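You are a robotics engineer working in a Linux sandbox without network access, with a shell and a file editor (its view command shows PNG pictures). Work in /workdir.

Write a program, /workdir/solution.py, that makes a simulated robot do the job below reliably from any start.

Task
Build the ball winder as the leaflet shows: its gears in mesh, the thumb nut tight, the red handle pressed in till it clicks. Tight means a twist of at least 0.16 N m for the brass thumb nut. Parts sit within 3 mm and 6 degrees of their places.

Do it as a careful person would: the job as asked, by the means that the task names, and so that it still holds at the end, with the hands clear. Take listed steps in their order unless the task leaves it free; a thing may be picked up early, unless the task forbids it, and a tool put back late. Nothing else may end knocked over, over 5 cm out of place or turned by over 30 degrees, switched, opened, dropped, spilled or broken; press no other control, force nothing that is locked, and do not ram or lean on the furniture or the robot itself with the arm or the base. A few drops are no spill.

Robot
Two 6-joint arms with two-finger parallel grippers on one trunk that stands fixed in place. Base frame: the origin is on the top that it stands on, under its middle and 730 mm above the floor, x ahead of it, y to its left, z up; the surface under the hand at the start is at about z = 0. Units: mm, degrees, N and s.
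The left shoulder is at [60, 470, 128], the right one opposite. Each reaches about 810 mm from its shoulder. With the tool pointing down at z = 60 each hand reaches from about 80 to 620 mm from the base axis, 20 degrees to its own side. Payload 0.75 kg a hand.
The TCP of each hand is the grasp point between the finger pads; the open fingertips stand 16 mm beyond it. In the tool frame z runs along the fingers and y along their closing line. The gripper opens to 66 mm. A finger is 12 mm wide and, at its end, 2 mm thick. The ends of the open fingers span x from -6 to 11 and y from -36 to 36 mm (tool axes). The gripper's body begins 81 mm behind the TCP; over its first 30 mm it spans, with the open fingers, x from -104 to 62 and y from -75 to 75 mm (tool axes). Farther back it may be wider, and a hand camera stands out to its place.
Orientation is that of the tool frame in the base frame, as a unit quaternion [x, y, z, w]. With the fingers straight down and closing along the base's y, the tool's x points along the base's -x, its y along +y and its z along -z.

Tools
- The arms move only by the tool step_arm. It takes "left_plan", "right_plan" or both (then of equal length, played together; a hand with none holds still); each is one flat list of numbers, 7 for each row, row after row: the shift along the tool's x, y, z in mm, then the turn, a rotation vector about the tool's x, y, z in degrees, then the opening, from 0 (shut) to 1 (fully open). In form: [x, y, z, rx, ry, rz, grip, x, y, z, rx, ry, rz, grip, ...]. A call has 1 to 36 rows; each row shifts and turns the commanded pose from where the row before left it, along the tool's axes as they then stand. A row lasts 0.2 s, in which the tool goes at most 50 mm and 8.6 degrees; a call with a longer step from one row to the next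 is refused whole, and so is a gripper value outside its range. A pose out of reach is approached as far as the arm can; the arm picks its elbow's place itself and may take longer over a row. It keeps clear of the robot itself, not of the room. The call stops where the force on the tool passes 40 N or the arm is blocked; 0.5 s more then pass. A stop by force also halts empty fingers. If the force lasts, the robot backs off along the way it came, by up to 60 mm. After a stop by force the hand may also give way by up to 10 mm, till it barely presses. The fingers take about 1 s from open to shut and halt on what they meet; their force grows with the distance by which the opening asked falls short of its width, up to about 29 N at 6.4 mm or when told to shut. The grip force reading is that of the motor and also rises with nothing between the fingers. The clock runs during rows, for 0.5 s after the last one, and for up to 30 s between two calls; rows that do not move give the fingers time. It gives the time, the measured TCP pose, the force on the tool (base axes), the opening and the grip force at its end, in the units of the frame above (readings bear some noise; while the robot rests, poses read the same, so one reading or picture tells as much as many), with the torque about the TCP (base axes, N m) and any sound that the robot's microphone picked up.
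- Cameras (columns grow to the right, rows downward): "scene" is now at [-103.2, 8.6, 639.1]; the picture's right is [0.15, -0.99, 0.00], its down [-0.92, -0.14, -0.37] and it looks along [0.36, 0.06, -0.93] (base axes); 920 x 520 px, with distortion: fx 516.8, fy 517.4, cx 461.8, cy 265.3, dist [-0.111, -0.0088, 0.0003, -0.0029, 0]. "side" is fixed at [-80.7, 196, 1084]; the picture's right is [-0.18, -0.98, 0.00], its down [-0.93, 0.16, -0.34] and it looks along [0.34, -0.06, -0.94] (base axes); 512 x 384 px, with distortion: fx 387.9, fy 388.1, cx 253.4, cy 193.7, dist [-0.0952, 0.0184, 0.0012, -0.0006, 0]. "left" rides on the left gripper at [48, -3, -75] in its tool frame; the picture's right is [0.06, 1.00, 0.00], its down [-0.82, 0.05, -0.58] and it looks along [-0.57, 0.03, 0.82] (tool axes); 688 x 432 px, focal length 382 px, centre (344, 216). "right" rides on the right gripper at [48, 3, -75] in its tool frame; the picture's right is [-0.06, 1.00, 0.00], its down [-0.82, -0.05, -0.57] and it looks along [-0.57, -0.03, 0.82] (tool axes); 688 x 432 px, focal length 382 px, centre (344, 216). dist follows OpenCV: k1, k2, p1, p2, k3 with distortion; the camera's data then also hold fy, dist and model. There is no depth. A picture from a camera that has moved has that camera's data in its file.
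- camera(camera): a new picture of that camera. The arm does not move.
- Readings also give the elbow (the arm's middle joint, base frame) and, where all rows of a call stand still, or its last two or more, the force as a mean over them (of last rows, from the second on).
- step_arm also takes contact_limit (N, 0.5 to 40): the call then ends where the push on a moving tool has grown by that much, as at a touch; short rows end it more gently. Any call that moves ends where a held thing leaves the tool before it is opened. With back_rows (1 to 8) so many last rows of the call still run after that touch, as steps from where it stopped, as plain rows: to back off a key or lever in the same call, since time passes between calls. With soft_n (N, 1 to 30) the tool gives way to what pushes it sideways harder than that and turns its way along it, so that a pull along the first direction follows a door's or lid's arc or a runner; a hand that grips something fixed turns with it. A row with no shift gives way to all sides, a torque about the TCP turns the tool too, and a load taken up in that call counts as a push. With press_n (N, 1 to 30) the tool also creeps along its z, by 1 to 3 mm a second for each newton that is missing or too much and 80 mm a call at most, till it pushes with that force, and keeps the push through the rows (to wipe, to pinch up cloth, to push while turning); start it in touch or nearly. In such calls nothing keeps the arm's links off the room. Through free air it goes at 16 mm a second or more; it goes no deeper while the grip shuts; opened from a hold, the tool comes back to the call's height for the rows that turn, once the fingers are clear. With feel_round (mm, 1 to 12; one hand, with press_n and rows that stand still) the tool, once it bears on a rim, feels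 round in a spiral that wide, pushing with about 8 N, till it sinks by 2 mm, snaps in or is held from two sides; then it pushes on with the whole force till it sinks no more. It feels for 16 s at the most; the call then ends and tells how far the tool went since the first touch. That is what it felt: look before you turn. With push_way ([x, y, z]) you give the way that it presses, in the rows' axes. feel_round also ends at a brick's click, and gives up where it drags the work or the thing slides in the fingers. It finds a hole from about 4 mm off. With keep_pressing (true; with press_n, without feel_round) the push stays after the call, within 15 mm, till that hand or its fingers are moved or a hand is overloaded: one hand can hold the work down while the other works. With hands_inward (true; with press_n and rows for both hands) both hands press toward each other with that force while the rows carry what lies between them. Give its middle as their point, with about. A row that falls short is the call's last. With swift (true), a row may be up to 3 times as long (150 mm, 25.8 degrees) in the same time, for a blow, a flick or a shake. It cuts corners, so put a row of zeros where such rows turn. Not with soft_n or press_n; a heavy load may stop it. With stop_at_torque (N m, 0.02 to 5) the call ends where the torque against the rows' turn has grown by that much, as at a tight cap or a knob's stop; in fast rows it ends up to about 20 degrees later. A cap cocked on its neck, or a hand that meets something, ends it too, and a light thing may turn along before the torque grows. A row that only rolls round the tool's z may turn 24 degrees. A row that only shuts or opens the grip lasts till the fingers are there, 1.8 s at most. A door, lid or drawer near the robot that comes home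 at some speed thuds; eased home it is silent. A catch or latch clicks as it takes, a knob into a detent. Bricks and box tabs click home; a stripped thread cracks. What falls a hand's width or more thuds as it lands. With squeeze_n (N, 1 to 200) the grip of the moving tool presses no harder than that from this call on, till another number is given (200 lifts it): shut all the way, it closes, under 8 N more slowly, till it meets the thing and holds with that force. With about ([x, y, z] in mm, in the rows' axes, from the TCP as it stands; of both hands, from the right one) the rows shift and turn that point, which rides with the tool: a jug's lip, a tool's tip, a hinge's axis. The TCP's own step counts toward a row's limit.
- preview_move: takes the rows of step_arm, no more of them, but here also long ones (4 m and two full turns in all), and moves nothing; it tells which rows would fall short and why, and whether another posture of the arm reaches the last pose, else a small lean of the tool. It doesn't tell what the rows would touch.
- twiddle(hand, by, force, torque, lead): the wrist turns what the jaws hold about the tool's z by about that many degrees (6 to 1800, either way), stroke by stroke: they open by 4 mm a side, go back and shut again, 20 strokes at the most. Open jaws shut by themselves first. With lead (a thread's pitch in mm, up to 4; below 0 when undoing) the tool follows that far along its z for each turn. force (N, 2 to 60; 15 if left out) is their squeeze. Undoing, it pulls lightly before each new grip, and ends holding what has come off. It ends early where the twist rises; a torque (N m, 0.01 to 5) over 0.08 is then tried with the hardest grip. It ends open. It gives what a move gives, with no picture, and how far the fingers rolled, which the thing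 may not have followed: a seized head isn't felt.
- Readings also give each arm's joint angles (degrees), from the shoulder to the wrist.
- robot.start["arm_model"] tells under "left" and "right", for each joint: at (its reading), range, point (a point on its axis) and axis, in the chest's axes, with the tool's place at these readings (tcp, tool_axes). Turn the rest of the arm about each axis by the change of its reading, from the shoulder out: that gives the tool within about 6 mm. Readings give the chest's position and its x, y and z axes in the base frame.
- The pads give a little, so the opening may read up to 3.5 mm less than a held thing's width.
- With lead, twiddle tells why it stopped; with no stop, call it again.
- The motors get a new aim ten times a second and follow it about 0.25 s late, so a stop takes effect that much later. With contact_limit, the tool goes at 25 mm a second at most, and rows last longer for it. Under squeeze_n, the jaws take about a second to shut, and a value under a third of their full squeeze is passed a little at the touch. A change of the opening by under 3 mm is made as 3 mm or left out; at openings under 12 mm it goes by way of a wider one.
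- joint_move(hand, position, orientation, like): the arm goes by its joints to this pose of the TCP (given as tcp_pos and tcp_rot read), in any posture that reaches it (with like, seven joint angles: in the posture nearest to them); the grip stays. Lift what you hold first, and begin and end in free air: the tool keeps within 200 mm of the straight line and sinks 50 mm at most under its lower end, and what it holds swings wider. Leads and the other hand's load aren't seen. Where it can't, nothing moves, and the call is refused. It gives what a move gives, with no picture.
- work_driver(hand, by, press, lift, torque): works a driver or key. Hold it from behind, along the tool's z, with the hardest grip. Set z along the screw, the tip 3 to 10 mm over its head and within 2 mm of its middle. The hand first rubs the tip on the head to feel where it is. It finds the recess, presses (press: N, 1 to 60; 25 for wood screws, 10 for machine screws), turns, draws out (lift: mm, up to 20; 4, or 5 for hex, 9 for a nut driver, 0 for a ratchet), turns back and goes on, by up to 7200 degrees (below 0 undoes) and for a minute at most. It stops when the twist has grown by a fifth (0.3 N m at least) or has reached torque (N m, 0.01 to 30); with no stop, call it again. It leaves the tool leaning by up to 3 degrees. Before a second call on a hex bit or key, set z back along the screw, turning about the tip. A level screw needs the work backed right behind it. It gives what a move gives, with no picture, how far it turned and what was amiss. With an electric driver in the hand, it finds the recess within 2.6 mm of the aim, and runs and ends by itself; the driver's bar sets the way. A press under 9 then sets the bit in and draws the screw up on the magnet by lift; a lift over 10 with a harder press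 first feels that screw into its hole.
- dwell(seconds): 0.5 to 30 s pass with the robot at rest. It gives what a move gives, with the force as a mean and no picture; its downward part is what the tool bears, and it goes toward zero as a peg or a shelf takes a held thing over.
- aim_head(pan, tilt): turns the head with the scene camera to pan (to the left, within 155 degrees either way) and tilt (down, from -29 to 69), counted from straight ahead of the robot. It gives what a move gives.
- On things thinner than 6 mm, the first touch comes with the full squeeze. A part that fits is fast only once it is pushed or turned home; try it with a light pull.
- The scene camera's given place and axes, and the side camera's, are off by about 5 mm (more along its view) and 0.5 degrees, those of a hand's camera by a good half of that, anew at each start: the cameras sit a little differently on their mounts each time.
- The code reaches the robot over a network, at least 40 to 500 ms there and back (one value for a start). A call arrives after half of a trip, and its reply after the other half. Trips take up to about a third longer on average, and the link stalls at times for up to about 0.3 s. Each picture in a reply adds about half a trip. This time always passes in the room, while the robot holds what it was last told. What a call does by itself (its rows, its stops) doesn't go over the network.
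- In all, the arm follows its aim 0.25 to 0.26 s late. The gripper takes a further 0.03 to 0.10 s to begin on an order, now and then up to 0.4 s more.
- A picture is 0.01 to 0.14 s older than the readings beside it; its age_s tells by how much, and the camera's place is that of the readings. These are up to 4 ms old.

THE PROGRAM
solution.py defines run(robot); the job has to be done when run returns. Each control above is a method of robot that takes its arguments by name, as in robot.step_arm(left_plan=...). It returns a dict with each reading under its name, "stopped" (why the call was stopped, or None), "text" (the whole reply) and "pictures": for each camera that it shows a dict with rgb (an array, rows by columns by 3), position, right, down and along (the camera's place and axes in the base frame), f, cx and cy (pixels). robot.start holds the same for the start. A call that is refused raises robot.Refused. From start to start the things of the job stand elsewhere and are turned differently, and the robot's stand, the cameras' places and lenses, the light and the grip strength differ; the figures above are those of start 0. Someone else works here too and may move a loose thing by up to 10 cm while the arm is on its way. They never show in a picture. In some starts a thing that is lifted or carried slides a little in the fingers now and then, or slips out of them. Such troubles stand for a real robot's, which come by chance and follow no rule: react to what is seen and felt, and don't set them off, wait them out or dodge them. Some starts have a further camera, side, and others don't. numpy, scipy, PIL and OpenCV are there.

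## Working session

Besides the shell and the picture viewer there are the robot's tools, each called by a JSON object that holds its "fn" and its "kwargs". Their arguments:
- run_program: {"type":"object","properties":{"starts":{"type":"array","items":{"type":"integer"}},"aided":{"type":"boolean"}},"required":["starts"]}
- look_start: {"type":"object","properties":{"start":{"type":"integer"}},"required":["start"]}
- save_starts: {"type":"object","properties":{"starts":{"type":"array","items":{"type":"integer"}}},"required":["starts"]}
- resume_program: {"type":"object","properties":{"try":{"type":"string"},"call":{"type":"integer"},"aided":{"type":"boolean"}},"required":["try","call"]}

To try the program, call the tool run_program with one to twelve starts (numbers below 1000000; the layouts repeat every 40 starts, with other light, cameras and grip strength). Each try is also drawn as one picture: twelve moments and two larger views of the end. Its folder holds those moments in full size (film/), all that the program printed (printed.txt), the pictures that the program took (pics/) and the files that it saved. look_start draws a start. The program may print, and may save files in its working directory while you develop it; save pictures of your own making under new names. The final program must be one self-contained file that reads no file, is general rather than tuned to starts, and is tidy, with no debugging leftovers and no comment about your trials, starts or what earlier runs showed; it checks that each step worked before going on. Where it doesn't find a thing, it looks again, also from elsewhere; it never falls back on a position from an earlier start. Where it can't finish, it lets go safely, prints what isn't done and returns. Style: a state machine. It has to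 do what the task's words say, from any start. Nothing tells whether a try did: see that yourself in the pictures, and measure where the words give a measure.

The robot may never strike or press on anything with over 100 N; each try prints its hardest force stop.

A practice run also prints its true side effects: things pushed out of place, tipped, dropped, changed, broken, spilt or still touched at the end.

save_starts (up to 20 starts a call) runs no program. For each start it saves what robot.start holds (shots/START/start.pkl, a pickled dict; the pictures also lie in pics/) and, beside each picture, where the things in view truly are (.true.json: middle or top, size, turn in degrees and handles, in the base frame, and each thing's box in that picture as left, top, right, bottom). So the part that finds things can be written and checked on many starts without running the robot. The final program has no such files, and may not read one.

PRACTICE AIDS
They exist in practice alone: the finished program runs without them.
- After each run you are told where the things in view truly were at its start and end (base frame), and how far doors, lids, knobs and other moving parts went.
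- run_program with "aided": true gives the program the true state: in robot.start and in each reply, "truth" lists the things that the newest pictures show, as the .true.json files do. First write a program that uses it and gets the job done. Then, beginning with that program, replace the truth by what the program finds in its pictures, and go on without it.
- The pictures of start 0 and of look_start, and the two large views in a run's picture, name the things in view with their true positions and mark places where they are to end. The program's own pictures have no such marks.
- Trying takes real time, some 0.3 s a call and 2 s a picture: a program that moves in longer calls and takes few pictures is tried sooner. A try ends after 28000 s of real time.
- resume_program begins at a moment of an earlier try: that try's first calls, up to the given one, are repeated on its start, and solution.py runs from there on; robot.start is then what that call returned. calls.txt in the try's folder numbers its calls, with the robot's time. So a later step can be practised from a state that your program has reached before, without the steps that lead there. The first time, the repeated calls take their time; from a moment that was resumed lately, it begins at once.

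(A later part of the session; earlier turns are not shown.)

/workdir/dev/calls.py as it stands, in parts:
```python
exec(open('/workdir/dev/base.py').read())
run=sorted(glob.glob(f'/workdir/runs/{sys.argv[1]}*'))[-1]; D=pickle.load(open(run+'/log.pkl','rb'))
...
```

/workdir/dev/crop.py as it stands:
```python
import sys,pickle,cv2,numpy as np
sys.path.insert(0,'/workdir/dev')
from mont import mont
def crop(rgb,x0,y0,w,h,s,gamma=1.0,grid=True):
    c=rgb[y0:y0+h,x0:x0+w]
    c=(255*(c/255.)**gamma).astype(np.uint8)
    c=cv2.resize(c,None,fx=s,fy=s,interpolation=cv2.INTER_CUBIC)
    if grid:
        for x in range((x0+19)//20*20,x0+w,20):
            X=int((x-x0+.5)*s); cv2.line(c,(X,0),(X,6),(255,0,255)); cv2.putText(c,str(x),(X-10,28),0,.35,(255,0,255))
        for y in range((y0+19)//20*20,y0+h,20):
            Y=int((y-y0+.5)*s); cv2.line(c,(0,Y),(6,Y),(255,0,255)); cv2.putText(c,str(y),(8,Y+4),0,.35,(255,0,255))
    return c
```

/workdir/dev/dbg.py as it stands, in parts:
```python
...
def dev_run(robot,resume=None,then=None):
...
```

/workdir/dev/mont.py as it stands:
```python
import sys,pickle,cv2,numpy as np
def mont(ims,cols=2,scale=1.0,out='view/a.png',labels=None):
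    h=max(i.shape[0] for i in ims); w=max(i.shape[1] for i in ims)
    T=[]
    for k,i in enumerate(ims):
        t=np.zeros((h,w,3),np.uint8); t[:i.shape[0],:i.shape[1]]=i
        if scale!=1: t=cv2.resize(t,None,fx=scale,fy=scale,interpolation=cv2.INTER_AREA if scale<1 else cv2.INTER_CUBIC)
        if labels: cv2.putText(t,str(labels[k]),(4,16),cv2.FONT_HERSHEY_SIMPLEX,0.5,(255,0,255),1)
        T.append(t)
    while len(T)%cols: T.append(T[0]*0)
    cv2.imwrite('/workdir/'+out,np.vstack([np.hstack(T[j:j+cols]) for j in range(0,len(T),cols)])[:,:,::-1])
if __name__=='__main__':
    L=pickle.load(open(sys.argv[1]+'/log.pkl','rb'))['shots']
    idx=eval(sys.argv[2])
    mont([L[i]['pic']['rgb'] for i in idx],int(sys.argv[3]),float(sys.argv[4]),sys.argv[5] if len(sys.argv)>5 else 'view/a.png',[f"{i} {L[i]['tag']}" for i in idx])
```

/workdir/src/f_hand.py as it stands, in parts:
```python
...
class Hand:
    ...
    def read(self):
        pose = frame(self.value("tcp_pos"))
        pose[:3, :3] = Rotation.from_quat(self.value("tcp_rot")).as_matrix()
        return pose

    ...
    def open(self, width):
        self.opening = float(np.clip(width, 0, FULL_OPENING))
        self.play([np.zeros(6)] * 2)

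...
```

```bash
cd /workdir && sed -n 1,290p src/i_job.py
```

```text
# ---------------------------------------------------------------- the job

HEAD_VIEWS = ((0, 67), (14, 62), (-14, 62))
MOST_SETBACKS, MOST_GRASPS = 9, 12
# The turns at which a gear is tried, which together span more than one of its teeth.
MESH_TURNS = {GEAR: (0, 0), SPINDLE: np.arange(-20, 25, 4), WHEEL: (0, 1.5, -1.5, 3, -3, 4.5, -4.5, 6)}
MESHED_BELOW = 6.5
# Where a part's foot may truly be, round the place at which it seems to be.
MISSES = np.mgrid[-6:6.1:0.5, -6:6.1:0.5, :1].reshape(3, -1).T


class Job:
    """The state machine: each state is a method that does one step and returns the next state."""

    def __init__(self, robot):
        self.bench = Bench(robot)
        self.todo = list(PARTS)
        self.setbacks = self.grasps = self.lag = 0
        self.calibrated, self.failed = [], []
        self.grasp = self.seat = self.nut_height = None

    @property
    def part(self):
        return self.todo[0]

    @property
    def hand(self):
        return self.grasp.hand

    @property
    def height(self):
        """How far the held part's foot is above its seat."""
        return (self.hand.pose @ self.hand.held)[2, 3] - self.seat[2, 3]

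    @property
    def clicked(self):
        return "snap" in self.bench.heard or "click" in self.bench.heard

    def run(self, state=None):
        state = state or self.find_winder
        while state:
            try:
                state = state()
            except Setback as setback:
                print(f"Setback: {setback}.")
                self.setbacks += 1
                state = self.recover if self.setbacks <= MOST_SETBACKS and self.bench.placed else self.give_up

    # -- finding out where things are

    def find_winder(self):
        bench = self.bench
        for hand in bench.hands:
            x, _, z = hand.read[:3, 3]
            hand.glide(shifted(hand.read, (min(240 - x, 0), 0, max(250 - z, 0))), bench.parking(hand))
        for pan, tilt in HEAD_VIEWS:
            bench.call("aim_head", pan=pan, tilt=tilt)
            kit = find_kit(Shot(bench.picture("scene")))
            if kit is not None:
                bench.kit, bench.placed = kit, True
                return self.survey
        raise Setback("the winder's base does not show")

    def survey(self):
        """Looks from the head for all the parts that are still to be fitted."""
        bench = self.bench
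        for hand in bench.hands:
            bench.park(hand)
        for part in self.todo:
            bench.poses.pop(part, None)
        for pan, tilt in HEAD_VIEWS:
            shot = bench.overview(pan, tilt)
            grey = None if shot is None else mat_grey(shot, FIXTURES + bench.standing())
            if grey is not None:
                for part in self.todo:
                    if part not in bench.poses:
                        self.locate(part, shot, grey)
            if self.part in bench.poses:
                return self.search if self.setbacks else self.choose
        return self.search

    def locate(self, part, shot, grey, near=None, least=0.4):
        """Notes where a part is if the picture shows it this well, and tells whether it does."""
        bench = self.bench
        mounts = [bench.board @ GUIDE_STAND] * (part is GUIDE) + mounts_of(bench, part) * (part is self.part and self.grasps > 0)
        seen = find_part(part, shot, grey, FIXTURES + bench.standing(but=part), near, mounts)
        if seen.quality > least:
            bench.poses[part] = seen.pose
        return seen.quality > least

    def search(self):
        """Looks for the next part with the hands' cameras: where it seemed to be, then all over the board."""
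        bench, part = self.bench, self.part
        near = carry(bench.poses[part], part.middle) if part in bench.poses else None
        views = [] if near is None else list(views_of(bench, near))[:3]
        views = views[self.setbacks % 2:] + views[:self.setbacks % 2]
        for y in (230, 80, -80, -230):
            views += [next(views_of(bench, np.array([x, y, 0.0])), None) for x in (-30, 70, 170)]
        for hand, view in filter(None, views):
            bench.park(bench.other(hand))
            self.calibrate(hand)
            hand.opening = FULL_OPENING
            bench.travel(hand, view)
            shot = hand.look()
            if self.locate(part, shot, hand.grey, near, 0.45):
                return self.choose
        raise Setback(f"the {part.name} is nowhere to be seen")

    def choose(self):
        """Picks the hand and the grasp for the next part."""
        self.grasps += 1
        if self.grasps > MOST_GRASPS:
            return self.give_up
        bench, part = self.bench, self.part
        self.grasp = plan_grasp(bench, part, self.failed)
        bench.park(bench.other(self.hand))
        self.calibrate(self.hand)
        return self.approach

    def calibrate(self, hand):
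        """Teaches a hand, from three views of the base, where it and its camera truly are."""
        if hand in self.calibrated:
            return
        level, mounts = 165 if SPINDLE in self.todo else 190, []
        hand.opening = FULL_OPENING
        for x, y, yaw in ((0, 75, -80), (0, 30, -10), (20, 10, -140)):
            self.bench.travel(hand, hand_pose((x, hand.sense * y, level), hand.sense * yaw))
            if not mounts or mounts[-1].quality < 0.5:
                mounts.append(hand.find_mount())
                hand.mount = max(mounts, key=lambda sighting: sighting.quality).pose
            hand.look()
        self.calibrated.append(hand)

    def inspect(self, hand, part):
        """Looks at the small gear or the wheel from near by, to know how its teeth and its hole stand."""
        bench, level = self.bench, 175 if hand.load else 150
        hand.opening = 0.0 if hand.load else FULL_OPENING
        if part is GEAR:
            views = [hand_pose((0, WHEEL_Y + 10, 125), 90), hand_pose((0, WHEEL_Y + 35, 125), 90, 15)]
        else:
            views = [hand_pose((0, WHEEL_Y, level) - 32 * heading(yaw), yaw) for yaw in (-90 * hand.sense, 0, -150 * hand.sense)]
        for view in views:
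            if hand.joints_for(view) is None:
                continue
            bench.travel(hand, view)
            shot, solids = hand.look(), bench.standing(but=part) + bench.loads() + POSTS
            seen = match_near(part, mounts_of(bench, part)[:3], shot, solids, 2, (0.7, 0.7, 0.5, 0.5, 0.5, 8))
            if part is WHEEL and seen.quality > 0.35:
                seen = find_crank_hole(seen.pose, shot, solids)
            if seen.quality > 0.25:
                bench.poses[part] = seen.pose
                return True
        return False

    # -- taking a part

    def approach(self):
        """Comes down over the part in two steps, looking at it at each."""
        bench, hand, part = self.bench, self.hand, self.part
        for distance in (80 if part is GUIDE else 55, 22):
            hand.opening, before = self.grasp.opening, self.grasp
            if distance > 22:
                bench.travel(hand, backed(before.pose, distance))
            else:
                hand.glide(backed(before.pose, distance))
                hand.settle(backed(before.pose, distance), across=2, along=4, tries=2)
            shot, pose = hand.look(), bench.poses[part]
            solids = FIXTURES + bench.standing(but=part)
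            seen = match_again(part.body, pose, [], shot, solids, 6, doubt_at_rest(part, pose))
            bench.poses[part] = seen.pose
            if seen.quality < 0.55 and not self.locate(part, shot, hand.grey, pose[:3, 3]) and seen.quality < 0.4:
                raise Setback(f"the {part.name} is not where it was")
            if part is GUIDE and distance > 22 and bench.poses[part][2, 2] > 0.95:
                bench.poses[part] = match_loop(bench.poses[part], shot, solids).pose
            self.grasp = plan_grasp(bench, part, self.failed, before)
            change = twist_of(inverse(before.pose) @ self.grasp.pose)
            if self.hand is not hand or np.linalg.norm(change[:3]) > distance / 2 or np.linalg.norm(change[3:]) > distance:
                hand.back_off(max(55 - distance, 10))
                return self.choose
        return self.take

    def take(self):
        bench, hand, part = self.bench, self.hand, self.part
        hand.opening = self.grasp.opening
        self.failed.append(self.grasp)
        hand.glide(backed(self.grasp.pose, 22))
        if hand.glide(self.grasp.pose, step=8):
            raise Setback(f"the fingers met something at the {part.name}")
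        hand.settle(self.grasp.pose, across=1.2, along=1.6)
        pose = bench.poses[part]
        self.close(self.grasp, pose)
        del bench.poses[part]
        if is_mounted(bench, part, pose):
            self.failed.pop()
            spin = bearing(pose[:3, 0])
            self.seat = frame(seat_of(bench, part), (spin - wrap(spin, 180) * (part is GUIDE)) * UP)
            return self.fitting
        hand.glide(shifted(hand.pose, 30 * UP), step=12)
        self.check_load(hand)
        self.failed.pop()
        return self.route

    def close(self, grasp, pose):
        hand = grasp.hand
        hand.open(0)
        if not 0.92 * grasp.hold.width - 4 < hand.width < grasp.hold.width + 3:
            raise Setback(f"the fingers missed the {self.part.name}")
        hand.load, hand.held = self.part, inverse(hand.pose) @ pose
        hand.held[1, 3] -= carry(hand.held, grasp.hold.z * UP)[1]

    def pivoted(self, held, angle):
        """A part's pose in the fingers after it has turned about the line on which they pinch it."""
        pinch = carry(held, self.grasp.hold.z * UP)
        return frame(pinch, (0, angle, 0)) @ shifted(held, -pinch)

    def check_load(self, hand):
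        """Measures how the part lies in the fingers, in which it may have slid or turned."""
        part = hand.load
        if not hand.holds:
            raise Setback(f"the {part.name} slipped out")
        shot = hand.look()
        turned = [hand.pose @ self.pivoted(hand.held, angle) for angle in (-50, -25, -12, 12, 25, 50)]
        seen = match_again(part.body, hand.pose @ hand.held, turned, shot, FIXTURES + self.bench.standing(), 6,
                           (2, 0.7, 2, 1.5, 4, 4), hand.pose[:3, :3])
        held = inverse(hand.pose) @ seen.pose
        # The guide's plain shaft shows less well in the fingers than it did before they closed.
        telling = part is not GUIDE or self.setbacks or np.linalg.norm((held - hand.held)[:3, 3]) > 3.5
        if seen.quality > 0.3 and telling:
            hand.held = held
        elif part is not GUIDE and self.grasp.hold is TOP_HOLDS[part]:
            raise Setback(f"the {part.name} does not show in the fingers")
        return shot

    def route(self):
        """Decides whether the held part goes to its seat, to the other hand or back on the mat."""
        bench, hand, part = self.bench, self.hand, self.part
        if self.grasp.hold is not TOP_HOLDS[part]:
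            passes = takeovers(part, hand.held)[0][0] < 30 and seat_costs(bench, part)[bench.other(hand)] < RELAY
            return self.hand_over if passes else self.set_down
        self.seat, cost = plan_seat(bench, hand, part, hand.held)
        if cost >= RELAY:
            return self.set_down
        return self.sight if part in PEGS else self.align

    def hand_over(self):
        bench, giver, part = self.bench, self.hand, self.part
        self.calibrate(bench.other(giver))
        bench.park(bench.other(giver))
        offer, grasp = plan_meeting(bench, giver)
        taker, seen_as = grasp.hand, inverse(offer @ giver.held) @ grasp.pose
        bench.travel(giver, offer)
        self.check_load(giver)
        pose, taker.opening = giver.pose @ giver.held, grasp.opening
        bench.travel(taker, backed(pose @ seen_as, 70))
        for distance in (45, 22):
            taker.glide(backed(pose @ seen_as, distance))
            taker.settle(backed(pose @ seen_as, distance), across=2, along=4, tries=2)
            seen = match_again(part, pose, [], taker.look(), bench.beside(taker), 12, (4, 4, 4, 3, 3, 3))
            pose = seen.pose if seen.quality > 0.35 else pose
        if seen.quality <= 0.35 or not giver.holds:
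            raise Setback(f"the {taker.side} hand does not see the {part.name}")
        taker.glide(pose @ seen_as, step=8)
        taker.settle(pose @ seen_as, across=1.0, along=2)
        self.close(grasp, pose)
        self.grasp, giver.load = grasp, None
        giver.open(giver.width + CLEAR_OPENING + 6)
        giver.back_off(60)
        giver.glide(shifted(giver.pose, (0, 70 * giver.sense, 0)))
        bench.park(giver)
        self.check_load(taker)
        return self.route

    def set_down(self):
        bench, hand = self.bench, self.hand
        tool = plan_rest(bench, hand)
        bench.travel(hand, shifted(tool, 25 * UP))
        hand.glide(shifted(tool, -UP), step=8)
        hand.settle(shifted(tool, -UP), across=3, along=2, tries=2)
        self.let_go()
        return self.survey

    def let_go(self):
        hand, part = self.hand, self.part
        self.bench.poses[part], hand.load = hand.pose @ hand.held, None
        hand.open(hand.width + CLEAR_OPENING)
        hand.back_off(75 if part is GUIDE else 45)

    # -- fitting a part

    @property
```

```bash
cd /workdir && sed -n 290,530p src/i_job.py; cat dev/base.py dev/dbg.py dev/sum.sh dev/tr.sh
```

```text
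    @property
    def fitting(self):
        return {NUT: self.screw, HANDLE: self.press, GUIDE: self.press}.get(self.part, self.lower)

    def tool_at(self, height, turn=0.0):
        return self.seat @ frame(height * UP, turn * UP) @ inverse(self.hand.held)

    def move_to(self, height, turn=0.0, step=4.0):
        """Sends the part to a height over its seat. The arm is soft: the more it lags, the harder it presses."""
        self.hand.glide(self.tool_at(height, turn), step=step)
        self.lag += self.height - height

    def sink(self, height, turn=0.0):
        """Lowers the part in small steps to a height, unless it is held up before."""
        while self.height > height and self.lag < 4.5:
            self.move_to(self.height - 3, turn, 1.5)

    def hover(self, height, turn=0.0):
        """Takes the push off the part and brings it to a height."""
        self.move_to(height + max(self.lag, 0), turn, 7)
        self.lag = 0

    def align(self):
        """Brings a gear or the nut over its post."""
        bench, hand, rise = self.bench, self.hand, SEATS[self.part].rise
        if self.part is WHEEL:
            self.seat = meshed(self.seat, bench.poses[GEAR])
        bench.travel(hand, self.tool_at(rise + 22))
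        self.check_load(hand)
        hand.glide(self.tool_at(rise + 12), step=8)
        self.check_load(hand)
        return self.enter

    def sight(self):
        """Holds a peg beside its hole, where one picture shows them both."""
        bench, hand = self.bench, self.hand
        for height in (12, 9):
            views = [self.tool_at(SEATS[self.part].rise + height) @ frame((0, side, 0)) for side in (16, -16)]
            view = max(views, key=lambda view: gaps(bench.standing(), carry(view @ hand.held, [25 * UP]))[0])
            bench.travel(hand, shifted(view, 6 * UP))
            hand.glide(view, step=8)
            shot = self.check_load(hand)
            if self.part is GUIDE or self.follow_hole(shot):
                return self.enter
        self.inspect(hand, WHEEL)
        raise Setback("the handle's hole is not where it was")

    def follow_hole(self, shot):
        """Keeps the handle's seat on its hole, which turns with the wheel; tells whether that shows near by."""
        bench = self.bench
        pose, solids = bench.poses[WHEEL], bench.standing(but=WHEEL) + bench.loads()
        guesses = [pose @ frame(turn=angle * UP) for angle in (0, -4, 4)]
        seen = find_crank_hole(match_near(WHEEL, guesses, shot, solids, 2, (1, 1, 0.5, 0.5, 0.5, 4)).pose, shot, solids)
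        if seen.quality > 0:
            bench.poses[WHEEL] = seen.pose
            self.seat[:3, 3] = seat_of(bench, HANDLE)
        return seen.quality > 0 and angle_between(seen.pose[:3, 0], pose[:3, 0]) < 18

    def enter(self):
        """Starts the part on its post or in its hole by light touches, each at the likeliest place that is left."""
        hand, part, held, rise = self.hand, self.part, self.hand.held, SEATS[self.part].rise
        odds = np.exp(-np.linalg.norm(MISSES @ held[:2, :3].T / (1.6, 1.1), axis=1))
        self.bench.heard, self.lag = "", 0
        for _ in range(6 + 3 * self.setbacks):
            hand.held = held @ frame(MISSES[np.argmax(odds)])
            self.hover(rise + 7)
            self.sink(rise - 4.5)
            if self.height < rise - 3 or not hand.holds:
                break
            touched = (inverse(self.seat) @ hand.pose @ held)[:3, 3] * (1, 1, 0)
            odds *= 1 - 0.9 * np.exp(-(np.linalg.norm(MISSES + touched, axis=1) / 1.7) ** 4)
            self.hover(rise + 10)
        if part not in PEGS:
            self.check_load(hand)
        if not hand.holds or self.height > rise - 2 or not is_mounted(self.bench, part, hand.pose @ hand.held):
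            hand.held = held
            raise Setback(f"the {part.name} does not go in")
        return self.fitting

    def lower(self):
        """Lets a gear down its post; where its teeth land on its neighbour's, it is lifted and turned a little."""
        self.lag = 0
        for turn in MESH_TURNS[self.part]:
            self.hover(min(self.height, WHEEL_FACE + 2), turn)
            self.sink(3, turn)
            for wiggle in (2.5, -2.5):
                if self.height > MESHED_BELOW:
                    self.move_to(self.height, turn + wiggle)
                    self.sink(3, turn + wiggle)
            if self.height < MESHED_BELOW:
                break
            self.hover(WHEEL_FACE + 3, turn)
        else:
            raise Setback(f"the {self.part.name} does not mesh")
        if self.height > 0:
            self.move_to(-1, turn)
        self.check_load(self.hand)
        if self.height > 4:
            raise Setback(f"the {self.part.name} does not go down its post")
        return self.release

    def screw(self):
        """Runs the nut down, stroke by stroke, until it bears."""
        hand, self.nut_height = self.hand, self.height
        if tilt_of(hand.pose) > 4 or np.linalg.norm(hand.held[:2, 3]) > 2.5:
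            self.regrip()
        for stroke in range(24):
            angle = room_to_roll(self.bench, hand, 1)
            stopped = hand.roll(angle, 8 if self.nut_height < 3.5 else 20, stop_at_torque=0.12)
            bears = stopped or hand.value("torque")[2] > 0.17
            self.regrip(None if bears or stroke % 3 == 0 else angle)
            if bears and self.nut_height < 3.5:
                return self.tighten
        raise Setback("the thumb nut does not run down")

    def regrip(self, turned=None):
        """Lets the nut go, turns the hand back and takes it again: as much lower as it was turned, or where it shows."""
        bench, hand = self.bench, self.hand
        hand.load = None
        hand.open(self.grasp.hold.width + 12)
        hand.roll(room_to_roll(bench, hand, -1), 22)
        if turned is None:
            pose = shifted(self.seat, self.nut_height * UP)
            seen = match_again(NUT, pose, [], hand.look(), FIXTURES + bench.standing(), 4, (0.5, 0.5, 3, 1, 1, 1))
            if seen.quality < 0.25:
                raise Setback("the thumb nut does not show on its post")
            self.nut_height = seen.pose[2, 3] - self.seat[2, 3]
        else:
            self.nut_height = max(self.nut_height - NUT_PITCH * turned / 360, 0)
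        pose = frame(self.seat[:3, 3] + self.nut_height * UP)
        tool = grasp_pose(pose, self.grasp.hold, bearing(-hand.pose[:3, 0]), 0)
        hand.settle(shifted(tool, -0.5 * UP), across=1.3, along=2, tries=4)
        self.close(self.grasp, pose)

    def tighten(self):
        """Twists the nut in small steps until the wrist feels enough, its own friction allowed for."""
        hand, best = self.hand, 0.0
        for _ in range(4):
            for _ in range(12):
                hand.roll(5, 2.6)
                best = max(best, hand.value("torque")[2])
                if best > TIGHT_TWIST + 0.17:
                    return self.release
            self.regrip()
        if best < TIGHT_TWIST + 0.09:
            raise Setback("the thumb nut does not come tight")
        return self.release

    def press(self):
        """Pushes the guide home, or the handle until it clicks."""
        hand, part = self.hand, self.part
        hand.glide(self.tool_at(0), step=4)
        for force in (10, 16, 22, 28, 30):
            if self.clicked or (part is GUIDE and force > 10 and self.height < 1):
                break
            hand.push(force, 8, push_way=(-hand.pose[2, :3]).tolist())
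        hand.push(1, 6)
        if self.height > 4 and not (part is HANDLE and self.clicked):
            raise Setback(f"the {part.name} does not go home")
        if part is HANDLE and not self.clicked and self.setbacks < 5:
            self.let_go()
            raise Setback("the handle did not click")
        return self.release

    def release(self):
        self.let_go()
        return self.verify

    def verify(self):
        """Looks whether the part stayed in its seat, and notes what the next part needs."""
        bench, hand, part = self.bench, self.hand, self.part
        shot, solids, pose = hand.look(), FIXTURES + POSTS + bench.standing(but=part), bench.poses[part]
        seen = match_again(part, pose, [shifted(pose, 12 * UP)], shot, solids, 4, (1, 1, 4, 2, 2, 4))
        proud = part is not NUT and seen.pose[2, 3] > self.seat[2, 3] + 6
        if seen.quality < 0.25 or proud or not is_mounted(bench, part, seen.pose):
            raise Setback(f"the {part.name} is not in its seat")
        if part is GUIDE and self.setbacks < 5 and abs(match_loop(seen.pose, shot, solids).pose[1, 0]) > 0.1:
            raise Setback("the yarn guide's loop stands askew")
        bench.poses[part] = frame(self.seat[:3, 3], bearing(seen.pose[:3, 0]) * UP)
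        del self.todo[0]
        self.setbacks, self.grasps, self.failed = 0, 0, []
        if part in (SPINDLE, NUT):
            self.inspect(hand, GEAR if part is SPINDLE else WHEEL)
        return self.survey if self.todo else self.finish

    # -- setbacks and ends

    def recover(self):
        """Frees the hands; a part that is still held is tried again, or set down to be taken anew."""
        bench = self.bench
        for hand in bench.hands:
            if not hand.holds:
                hand.load = None
                if not bench.parked(hand):
                    hand.open(max(hand.opening, hand.width + NARROW_OPENING))
                    hand.back_off(45)
        if not any(hand.load for hand in bench.hands):
            return self.survey if self.todo else self.finish
        hand, part = self.hand, self.part
        pose = hand.pose @ hand.held
        if part is NUT and is_mounted(bench, part, pose):
            self.let_go()
            return self.survey
        above = pose[:3, 3] - seat_of(bench, part)
        if np.hypot(above[0], above[1]) < 15:
            hand.glide(shifted(hand.pose, max(SEATS[part].rise + 18 - above[2], 0) * UP), step=8)
        bench.park(bench.other(hand))
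        bench.overview(*HEAD_VIEWS[0])
        if self.setbacks % 3 == 0 and not (part in PEGS and self.grasp.hold is TOP_HOLDS[part]):
            return self.set_down
        self.check_load(hand)
        return self.route

    def give_up(self):
        """Puts down what is held, takes the hands away and tells what is left undone."""
        for hand in self.bench.hands:
            with suppress(Setback):
                if hand.holds:
                    self.let_go() if is_mounted(self.bench, self.part, hand.pose @ hand.held) else self.set_down()
            with suppress(Setback):
                hand.open(max(hand.opening, hand.width + NARROW_OPENING))
                self.bench.park(hand)
        print("Not done:", ", ".join(part.name for part in self.todo) or "taking the hands away")

    def finish(self):
        for hand in self.bench.hands:
            self.bench.park(hand)
        print("The ball winder is built.")


def meshed(wheel, gear):
    """The wheel's pose turned by less than half a tooth so that its teeth fall between the gear's."""
    towards = bearing(gear[:3, 3] - wheel[:3, 3])
    tooth = (bearing(gear[:3, 0]) - towards - 180) * GEAR.teeth / 360
    spin = towards + (0.5 - tooth) * 360 / WHEEL.teeth
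    return wheel @ frame(turn=wrap(spin - bearing(wheel[:3, 0]), 360 / WHEEL.teeth) * UP)


def run(robot):
    Job(robot).run()
import numpy as np, cv2, pickle, sys, json, glob, time, os
from scipy.optimize import least_squares
np.set_printoptions(precision=2,suppress=True,linewidth=200)
sys.path.insert(0,'/workdir/dev')
from mont import mont
from crop import crop
for _f in sorted(glob.glob('/workdir/src/*.py')): exec(compile(open(_f).read(),_f,'exec'))
def tcp(r,h):
    T=np.eye(4); T[:3,:3]=Rotation.from_quat(r[h+'_tcp_rot']).as_matrix(); T[:3,3]=r[h+'_tcp_pos']; return T
def draw(rgb,shot,outl,col=(0,255,0),s=1,rad=14):
    im=rgb
    uv=shot.project(outl[:,:3])
    for u,v in uv:
        if -50<u<2000 and -50<v<2000: cv2.circle(im,(int(((u+.5)*s-.5)*16),int(((v+.5)*s-.5)*16)),rad,col,-1,cv2.LINE_AA,4)
    return im
def big(rgb,s=1,gamma=.75):
    return cv2.resize((255*(rgb/255.)**gamma).astype(np.uint8),None,fx=s,fy=s,interpolation=cv2.INTER_CUBIC)
def start(i): return pickle.load(open(f'/workdir/shots/{i}/start.pkl','rb'))
def truth(i): return {x['name']:x for f in glob.glob(f'/workdir/shots/{i}/pics/*.true.json') for x in json.load(open(f))['things']}
TN={'small gear':'small gear','crank wheel':'crank wheel','thumb nut':'brass thumb nut','spindle':'yarn spindle','handle':'crank handle','yarn guide':'yarn guide'}
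# instrumentation for development runs (exec'd after the sources)
import traceback, functools
LOG=[]; PICS=[]; _tf=open('trace.txt','w'); NCALL=[0]; CHECK={}; T0=time.time(); DEPTH=[0]
def say(*a): print(*a,file=_tf,flush=True)
_call=Bench.call; _pic=Bench.picture; _look=Hand.look
def call(self,name,**k):
    r=_call(self,name,**k); NCALL[0]+=1
    LOG.append((name,k,{a:b for a,b in r.items() if a not in('pictures',)},NCALL[0]))
    extra=[l for l in r['text'].split('\n') if not l.startswith(('t:','left_','right_','left joints','right joints','chest','head','truth','stops so far'))]
    if extra or r['stopped']: say(f'   [{NCALL[0]} t={r["t"]}]',name,{a:b for a,b in k.items() if 'plan' not in a},' / '.join(extra)[:400])
    return r
def picture(self,cam):
    r=self.robot.camera(camera=cam); NCALL[0]+=1; p=r['pictures'][cam]
    PICS.append(dict(cam=cam,pic=p,r={a:b for a,b in self.reading.items() if a not in('pictures','text')},truth=r.get('truth'),call=NCALL[0],poses={q.name:T for q,T in self.poses.items()},kit=self.kit,board=self.board,fits=[])); return p
def look(self):
    before=self.pose; s=_look(self); PICS[-1].update(pose=s.pose,mount=self.mount,anchored=s.anchored,load=self.load and self.load.name,held=self.held,tool=self.pose,blocked=s.blocked)
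    d=twist_of(inverse(before)@self.pose)
    say(f'   [{NCALL[0]}] pic {len(PICS)-1} {self.side[0]} {"" if s.anchored else "LOOSE"} d={np.linalg.norm(d[:3]):.1f}/{np.linalg.norm(d[3:]):.1f} at',self.pose[:3,3].round(1),'w',self.width); return s
_over=Bench.overview
def overview(self,*a,**k):
    s=_over(self,*a,**k)
    if s is not None: PICS[-1].update(pose=s.pose,board=self.board)
    say(f'   [{NCALL[0]}] pic {len(PICS)-1} overview',s is not None,twist_of(inverse(self.board))[[0,1,5]].round(1)); return s
Bench.call=call; Bench.picture=picture; Hand.look=look; Bench.overview=overview
def note(part,s,tag=''):
    if s.pose is None: say('     ',tag,part.name,'none'); return
    PICS[-1]['fits'].append((part.name,s.pose,s.quality))
    say('     ',tag,part.name,'q%.2f'%s.quality,s.pose[:3,3].round(1),'tilt %.1f'%angle_between(s.pose[:3,2],UP),'yaw %.1f'%bearing(s.pose[:3,0]))
def _noting(name,partof):
    f=globals()[name]
    def g(*a,**k):
        DEPTH[0]+=1
        try: s=f(*a,**k)
        finally: DEPTH[0]-=1
        if not DEPTH[0]: note(partof(a),s,name[:9])
        return s
    globals()[name]=g
_noting('match_near',lambda a:a[0]); _noting('match_again',lambda a:a[0]); _noting('match_loop',lambda a:GUIDE); _noting('find_part',lambda a:a[0]); _noting('find_crank_hole',lambda a:WHEEL)
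_glide=Hand.glide; VERBOSE=[False]
def glide(self,*t,**k):
    s=_glide(self,*t,**k)
    if VERBOSE[0] or STATE[0] in('enter','lower','press'):
        pt=self.held[:3,3] if self.load else np.zeros(3)
        say(f'   [{NCALL[0]}] glide to',carry(t[-1],pt).round(1),'miss',(carry(self.pose,pt)-carry(t[-1],pt)).round(1),(t[-1][:3,:3]@turn_of(inverse(t[-1])@self.pose)).round(1),'F',self.value('force'))
    return s
Hand.glide=glide
_roll=Hand.roll
def roll(self,a,*x,**k):
    s=_roll(self,a,*x,**k)
    if a>0 or a>-100: say(f'   [{NCALL[0]}] roll {a:.0f} Tz',self.value('torque')[2],'j6',self.joints[5].round(),'F',self.value('force'))
    return s
Hand.roll=roll
_push=Hand.push
def push(self,*x,**k):
    _push(self,*x,**k); say(f'   [{NCALL[0]}] push',x,k,'tcp',self.pose[:3,3].round(1),'tilt %.1f'%tilt_of(self.pose),'F',self.value('force'),'T',self.value('torque'))
Hand.push=push
_settle=Hand.settle
def settle(self,T,**k):
    n=NCALL[0]; _settle(self,T,**k)
    say(f'   [{NCALL[0]}] settle {NCALL[0]-n}x',twist_of(inverse(T)@self.pose)[:3].round(1),'F',self.value('force'))
Hand.settle=settle
STATE=['']
def freeze(job):
    def enc(v):
        if isinstance(v,Part): return ('@part',v.name)
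        if isinstance(v,Hand): return ('@hand',v.side)
        if isinstance(v,Hold): return ('@hold',tuple(v))
        if isinstance(v,Grasp): return ('@grasp',[enc(x) for x in v])
        if isinstance(v,list): return [enc(x) for x in v]
        if isinstance(v,dict): return ('@dict',[(enc(a),enc(b)) for a,b in v.items()])
        return v
    b=job.bench
    return pickle.dumps(dict(job=enc({k:v for k,v in vars(job).items() if k!='bench'}),kit=b.kit,board=b.board,poses=enc(b.poses),start=START[0],
        hands=[(enc({k:v for k,v in vars(h).items() if k not in('bench','chain','drift')}),{k:v for k,v in vars(h.drift).items() if k!='chain'}) for h in b.hands]))
def thaw(job,blob):
    b=job.bench; d=pickle.loads(blob); holds=list(TOP_HOLDS.values())+sum(SIDE_HOLDS.values(),[])
    def dec(v):
        if isinstance(v,tuple) and len(v)==2 and isinstance(v[0],str):
            if v[0]=='@part': return [p for p in PARTS if p.name==v[1]][0]
            if v[0]=='@hand': return getattr(b,v[1])
            if v[0]=='@hold': return min(holds,key=lambda h:np.abs(np.array(h)[:4]-v[1][:4]).sum())
            if v[0]=='@grasp': return Grasp(*[dec(x) for x in v[1]])
            if v[0]=='@dict': return {dec(a):dec(c) for a,c in v[1]}
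        if isinstance(v,list): return [dec(x) for x in v]
        return v
    vars(job).update(dec(d['job'])); b.kit=d['kit']; b.board=d.get('board',np.eye(4)); b.placed=True; b.poses=dec(d['poses'])
    for h,(a,c) in zip(b.hands,d['hands']): vars(h).update(dec(a)); vars(h.drift).update(c)
START=[None]; STOP=[None]
def _state(name):
    f=getattr(Job,name)
    @functools.wraps(f)
    def g(self):
        if STOP[0] and STOP[0](self,name): raise KeyboardInterrupt
        STATE[0]=name; CHECK[(NCALL[0],name)]=freeze(self)
        say(f'== {name} [{NCALL[0]}] t={self.bench.reading["t"]} real={time.time()-T0:.0f}',self.todo[0].name if self.todo else '',self.grasp.hand.side if self.grasp else '')
        try: return f(self)
        except Setback as e: say('   SETBACK',e); raise
    setattr(Job,name,g)
import inspect
for _n,_f in list(vars(Job).items()):
    if inspect.isfunction(_f) and not _n.startswith('_') and _n not in('run','let_go','regrip') and _f.__code__.co_argcount==1: _state(_n)
def save():
    for p in PICS: p['pic']=dict(p['pic'],rgb=cv2.imencode('.png',p['pic']['rgb'])[1]); p.pop('blocked',None)
    pickle.dump(dict(log=LOG,pics=PICS,check=CHECK),open('log.pkl','wb'))
def dev_run(robot,resume=None,then=None):
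    try:
        if resume:
            run_,call_,name=resume; blob=pickle.load(open(glob.glob(f'/workdir/runs/{run_}*/log.pkl')[0],'rb'))['check'][(call_,name)]
            START[0]=pickle.loads(blob)['start']
            class R:
                start=START[0]; Refused=robot.Refused
                def camera(s,camera): return dict(pictures={camera:START[0]['pictures'][camera]})
            job=Job(R()); job.bench.robot=robot; job.bench.reading=robot.start; thaw(job,blob); NCALL[0]=call_; del PICS[:]
            if then: then(job)
            else: job.run(getattr(job,name))
        else:
            START[0]=dict(robot.start,pictures={k:dict(v,rgb=v['rgb'][:8,:8]) for k,v in robot.start['pictures'].items()})
            Job(robot).run()
    except KeyboardInterrupt: pass
    except Exception: say(traceback.format_exc()); print(traceback.format_exc()[-600:])
    finally: save()
#!/bin/bash
# sum.sh RUN : one line of states per try
for d in /workdir/runs/$1*; do echo "# $(basename $d) $(grep '^==' $d/trace.txt | tail -1)"; 
awk '/^==/{ if($2=="choose"){printf "\n  %s%s:",$6,$3} else if($2!="route"&&$2!="release"&&$2!="survey"&&$2!="find_winder") printf " %s",substr($2,1,4) substr($3,2,length($3)-2)} /SETBACK/{sub(/ *SETBACK/,""); printf " !!%s!!",$0} /LOOSE/{printf "~"} /heard/{n=split($0,a,"heard: "); printf " <%s>",a[2]} /Traceback/{printf " CRASH"} END{print ""}' $d/trace.txt; done
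#!/bin/bash
# tr.sh RUNPREFIX [from-pattern] : compact trace
f=$(ls -d /workdir/runs/$1* | tail -1)/trace.txt
sed -n "/${2:-.}/,\$p" $f | grep -v "{} stops so far: [0-9]*, the hardest at [0-9]* N$" | sed 's/match_nea //; s/match_aga //; s/; the commanded pose is now the measured one//; s/  */ /g; s/\[ /[/g' | cut -c1-${3:-200}
```

```bash
cd /workdir && cat > dev/build.sh <<'EOF'
#!/bin/bash
# build.sh final | dev
cd /workdir
if [ "$1" = final ]; then
python3 - <<'P'
import glob
parts=[open(f).read().strip('\n') for f in sorted(glob.glob('/workdir/src/*.py'))]
s='\n\n\n'.join(parts)+'\n'
s=s.replace("    def run(self, state=None):\n        state = state or self.find_winder\n","    def run(self):\n        state = self.find_winder\n")
open('/workdir/solution.py','w').write(s)
P
else
cat > solution.py <<P
exec(open('/workdir/dev/base.py').read()); exec(open('/workdir/dev/dbg.py').read())
def run(robot): dev_run(robot${2:+,$2})
P
fi
python3 -m py_compile solution.py && wc solution.py
EOF
chmod +x dev/build.sh; dev/build.sh final; dev/sum.sh 018
```

```text
 1961 11733 94035 solution.py
# 018_start15 == finish [431] t=701.2 real=936  left

  small[7]: appr14~~ take18~ alig24 ente28 lowe34 veri43
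  spindle[46]: appr46 take50 alig56 ente60 lowe66 veri94
  crank[97]: appr104 take108 alig113 !! the crank wheel does not show in the fingers!! reco115 !! the crank wheel does not show in the fingers!! reco118 !! the crank wheel does not show in the fingers!! reco121 set_123 sear131
  crank[133]: appr133 take138 alig145 ente149 lowe154 veri162
  thumb[165]: appr165
  thumb[168]: appr168 take172 alig178 ente183 !! the thumb nut does not go in!! reco190 sear194
  thumb[198]: appr198 take202 scre206~~~~~ tigh268 veri275
  handle[280]: appr280 take284~ hand290 !! the left arm was stopped: stopped in row 7 (left hand): the held thing left the tool; the commanded pose is now the measured one!! reco291 sear295
  handle[297]: appr297 take301 hand309 sigh326 ente329 !! the handle does not go in!! reco388 sigh391 ente394 pres398 <snap> veri404
  yarn[407]: appr407 take412 sigh417 ente420 pres425 veri430 fini431
# 018_start17 == finish [327] t=694.1 real=905  left

  small[7]: appr14 take18~ alig26 ente30 lowe35 veri46
  spindle[49]: appr49 take53 alig59 ente63 lowe70 veri79
  crank[82]: appr89 take93 alig100 ente104 lowe111 veri120
  thumb[123]: appr123 take128 alig134 ente138 scre145~ tigh207 veri211~
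  handle[216]: appr216 take222 hand230 sigh252 ente255 pres261 <snap> veri268
  yarn[271]: appr271 take275 sigh280 ente283 pres287 veri292 !! the yarn guide's loop stands askew!! reco293 sear297
  yarn[299]: appr299
  yarn[302]: appr302 !! the yarn guide is not where it was!! reco304 sear308
  yarn[310]: appr310 take315 pres321 veri326 fini327
# 018_start18 == finish [337] t=677.8 real=846  left

  small[7]: appr14 take18 !! the fingers missed the small gear!! reco22 sear27
  small[29]: appr29 take33 alig38 ente43 lowe48 veri57
  spindle[60]: appr67 take71 alig76 ente80 lowe86 veri107
  crank[110]: appr110 take114 alig119 ente123 lowe129 veri138
  thumb[141]: appr141 take145~ alig152 ente156 scre161~~~ tigh242 veri246~
  handle[251]: appr251 take256 set_261
  handle[269]: appr269 take273 hand279~~ sigh298 ente301 pres305 <snap> veri310
  yarn[313]: appr313 take318 sigh324 ente327 pres331 veri336 fini337
# 018_start22 == give_up [262] t=424.3 real=511 thumb nut left

  small[7]: appr14~ take18~ alig23 ente27 lowe33 veri43
  spindle[46]: appr46 take50 alig55 ente59 lowe65 veri75
  crank[78]: appr85~~ take89~ alig97 !! the crank wheel does not show in the fingers!! reco99 !! the crank wheel does not show in the fingers!! reco102 alig105 ente109 !! the crank wheel does not show in the fingers!! reco153 set_155 sear162
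  crank[164]: appr165 take169~ alig174 ente178 lowe184 veri193
  thumb[196]: appr196 take201 alig206 <thud / stopped in row 8 (left hand): the held thing left the tool; the commanded pose is now the measured one> !! the left arm was stopped: stopped in row 8 (left hand): the held thing left the tool; the commanded pose is now the measured one!! reco207 sear212
  thumb[214]: !! there is no way to grasp the thumb nut!! reco214 sear218
  thumb[220]: !! there is no way to grasp the thumb nut!! reco220 sear224
  thumb[226]: !! there is no way to grasp the thumb nut!! reco226 sear230
  thumb[232]: !! there is no way to grasp the thumb nut!! reco232 sear236
  thumb[238]: !! there is no way to grasp the thumb nut!! reco238 sear242
  thumb[244]: !! there is no way to grasp the thumb nut!! reco244 sear248
  thumb[250]: !! there is no way to grasp the thumb nut!! reco250 sear254
  thumb[256]: !! there is no way to grasp the thumb nut!! reco256 sear260
  thumb[262]: !! there is no way to grasp the thumb nut!! give262
# 018_start32 == finish [421] t=669.3 real=859  left

  small[7]: appr14 take18 alig24 ente29 lowe36 veri44
  spindle[47]: appr47 take51 alig58 ente62 lowe68 veri88
  crank[91]: appr98 take102 alig107 ente111 lowe116 veri124
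  thumb[127]: appr127 take131 alig136 ente140 scre146~~~~~~~~ !! the thumb nut does not run down!! reco261 sear266
  thumb[270]: appr270 take274 scre280~ tigh329 veri333
  handle[338]: appr338 take342 set_347
  handle[353]: appr353 take357 hand365 sigh382 ente385 pres389 <snap> veri395
  yarn[398]: appr398 take402 sigh407 ente410 pres415 veri420 fini421
# 018_start7 == finish [271] t=547.6 real=717  left

  small[7]: appr14 take18 alig23 ente27 lowe33 veri43
  spindle[46]: appr46 take50 alig55 ente59 lowe65 veri74
  crank[77]: appr84 take88~ alig93 ente97 lowe102 veri112
  thumb[115]: appr115 take119 alig125 ente129 scre136 tigh191 veri195
  handle[202]: appr202
  handle[207]: appr207 take211 hand216 sigh231 ente234 pres240 <snap> veri245
  yarn[248]: appr248 take252 sigh257 ente260 pres265 veri270 fini271
```

{"fn": "run_program", "kwargs": {"starts": [41,45]}}

```text
start 41: the program ran to its end; ended at 514 s after 277 calls; force stops 0; side effects: none; picture: runs/019_start41/film.png
truly, at the start (base frame, mm): small gear middle [304.0, 139.0, 20.0], turned 75.0 degrees; yarn spindle middle [95.0, 272.0, 67.0], turned 62.0 degrees; crank wheel middle [268.0, -224.0, 24.0], turned -1.0 degrees; yarn guide middle [250.0, 270.0, 63.0], turned -90.0 degrees; brass thumb nut middle [101.0, -180.0, 16.0], turned 133.0 degrees; crank handle middle [243.0, -42.0, 17.0], turned -115.0 degrees; winder project board middle [190.0, 20.0, 14.0], turned -90.0 degrees; ball winder base middle [145.0, 25.0, 49.0], turned -90.0 degrees; red jumper middle [466.0, -107.0, 24.0], its own corners (two of the hem, then the upper outer ends) [[479.0, -11.0, 5.0], [554.0, -193.0, 3.0], [491.0, -150.0, 8.0], [411.0, -112.0, 3.0]], the middle of its top edge [532.0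, -83.0, 1.0], 20% lying open; ball winder leaflet middle [482.0, 290.0, 133.0], turned -86.0 degrees
truly, at the end (base frame, mm): small gear middle [145.0, 28.0, 50.0], turned 150.0 degrees; yarn spindle middle [144.0, 71.0, 96.0], turned 101.0 degrees; crank wheel middle [144.0, -49.0, 54.0], turned -6.0 degrees; yarn guide middle [145.0, 145.0, 73.0], turned -90.0 degrees; brass thumb nut middle [145.0, -49.0, 77.0], turned 104.0 degrees; crank handle middle [181.0, -53.0, 76.0], turned 35.0 degrees; ball winder leaflet middle [482.0, 290.0, 133.0], turned -86.0 degrees
The ball winder is built.

start 45: the program ran to its end; ended at 473 s after 275 calls; force stops 0; side effects: none; picture: runs/019_start45/film.png
truly, at the start (base frame, mm): small gear middle [303.0, 27.0, 20.0], turned 20.0 degrees; yarn spindle middle [165.0, 292.0, 67.0], turned -125.0 degrees; crank wheel middle [150.0, -205.0, 24.0], turned -90.0 degrees; yarn guide middle [250.0, 270.0, 63.0], turned -90.0 degrees; brass thumb nut middle [294.0, 170.0, 16.0], turned -141.0 degrees; crank handle middle [240.0, -51.0, 17.0], turned -100.0 degrees; ball winder leaflet middle [486.0, 276.0, 133.0], turned -97.0 degrees; red jumper middle [466.0, -107.0, 24.0], its own corners (two of the hem, then the upper outer ends) [[479.0, -11.0, 5.0], [554.0, -193.0, 3.0], [491.0, -150.0, 8.0], [411.0, -113.0, 3.0]], the middle of its top edge [532.0, -83.0, 1.0], 20% lying open; winder project board middle [190.0, 20.0, 14.0], turned -90.0 degrees; ball winder base middle [145.0, 25.0, 49.0], turned -90.0 degrees
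truly, at the end (base frame, mm): small gear middle [145.0, 28.0, 50.0], turned 101.0 degrees; yarn spindle middle [145.0, 70.0, 96.0], turned -124.0 degrees; crank wheel middle [146.0, -49.0, 54.0], turned -112.0 degrees; yarn guide middle [145.0, 146.0, 73.0], turned -90.0 degrees; brass thumb nut middle [145.0, -49.0, 77.0], turned -90.0 degrees; crank handle middle [131.0, -83.0, 76.0], turned 7.0 degrees; ball winder leaflet middle [486.0, 276.0, 133.0], turned -97.0 degrees
The ball winder is built.
```

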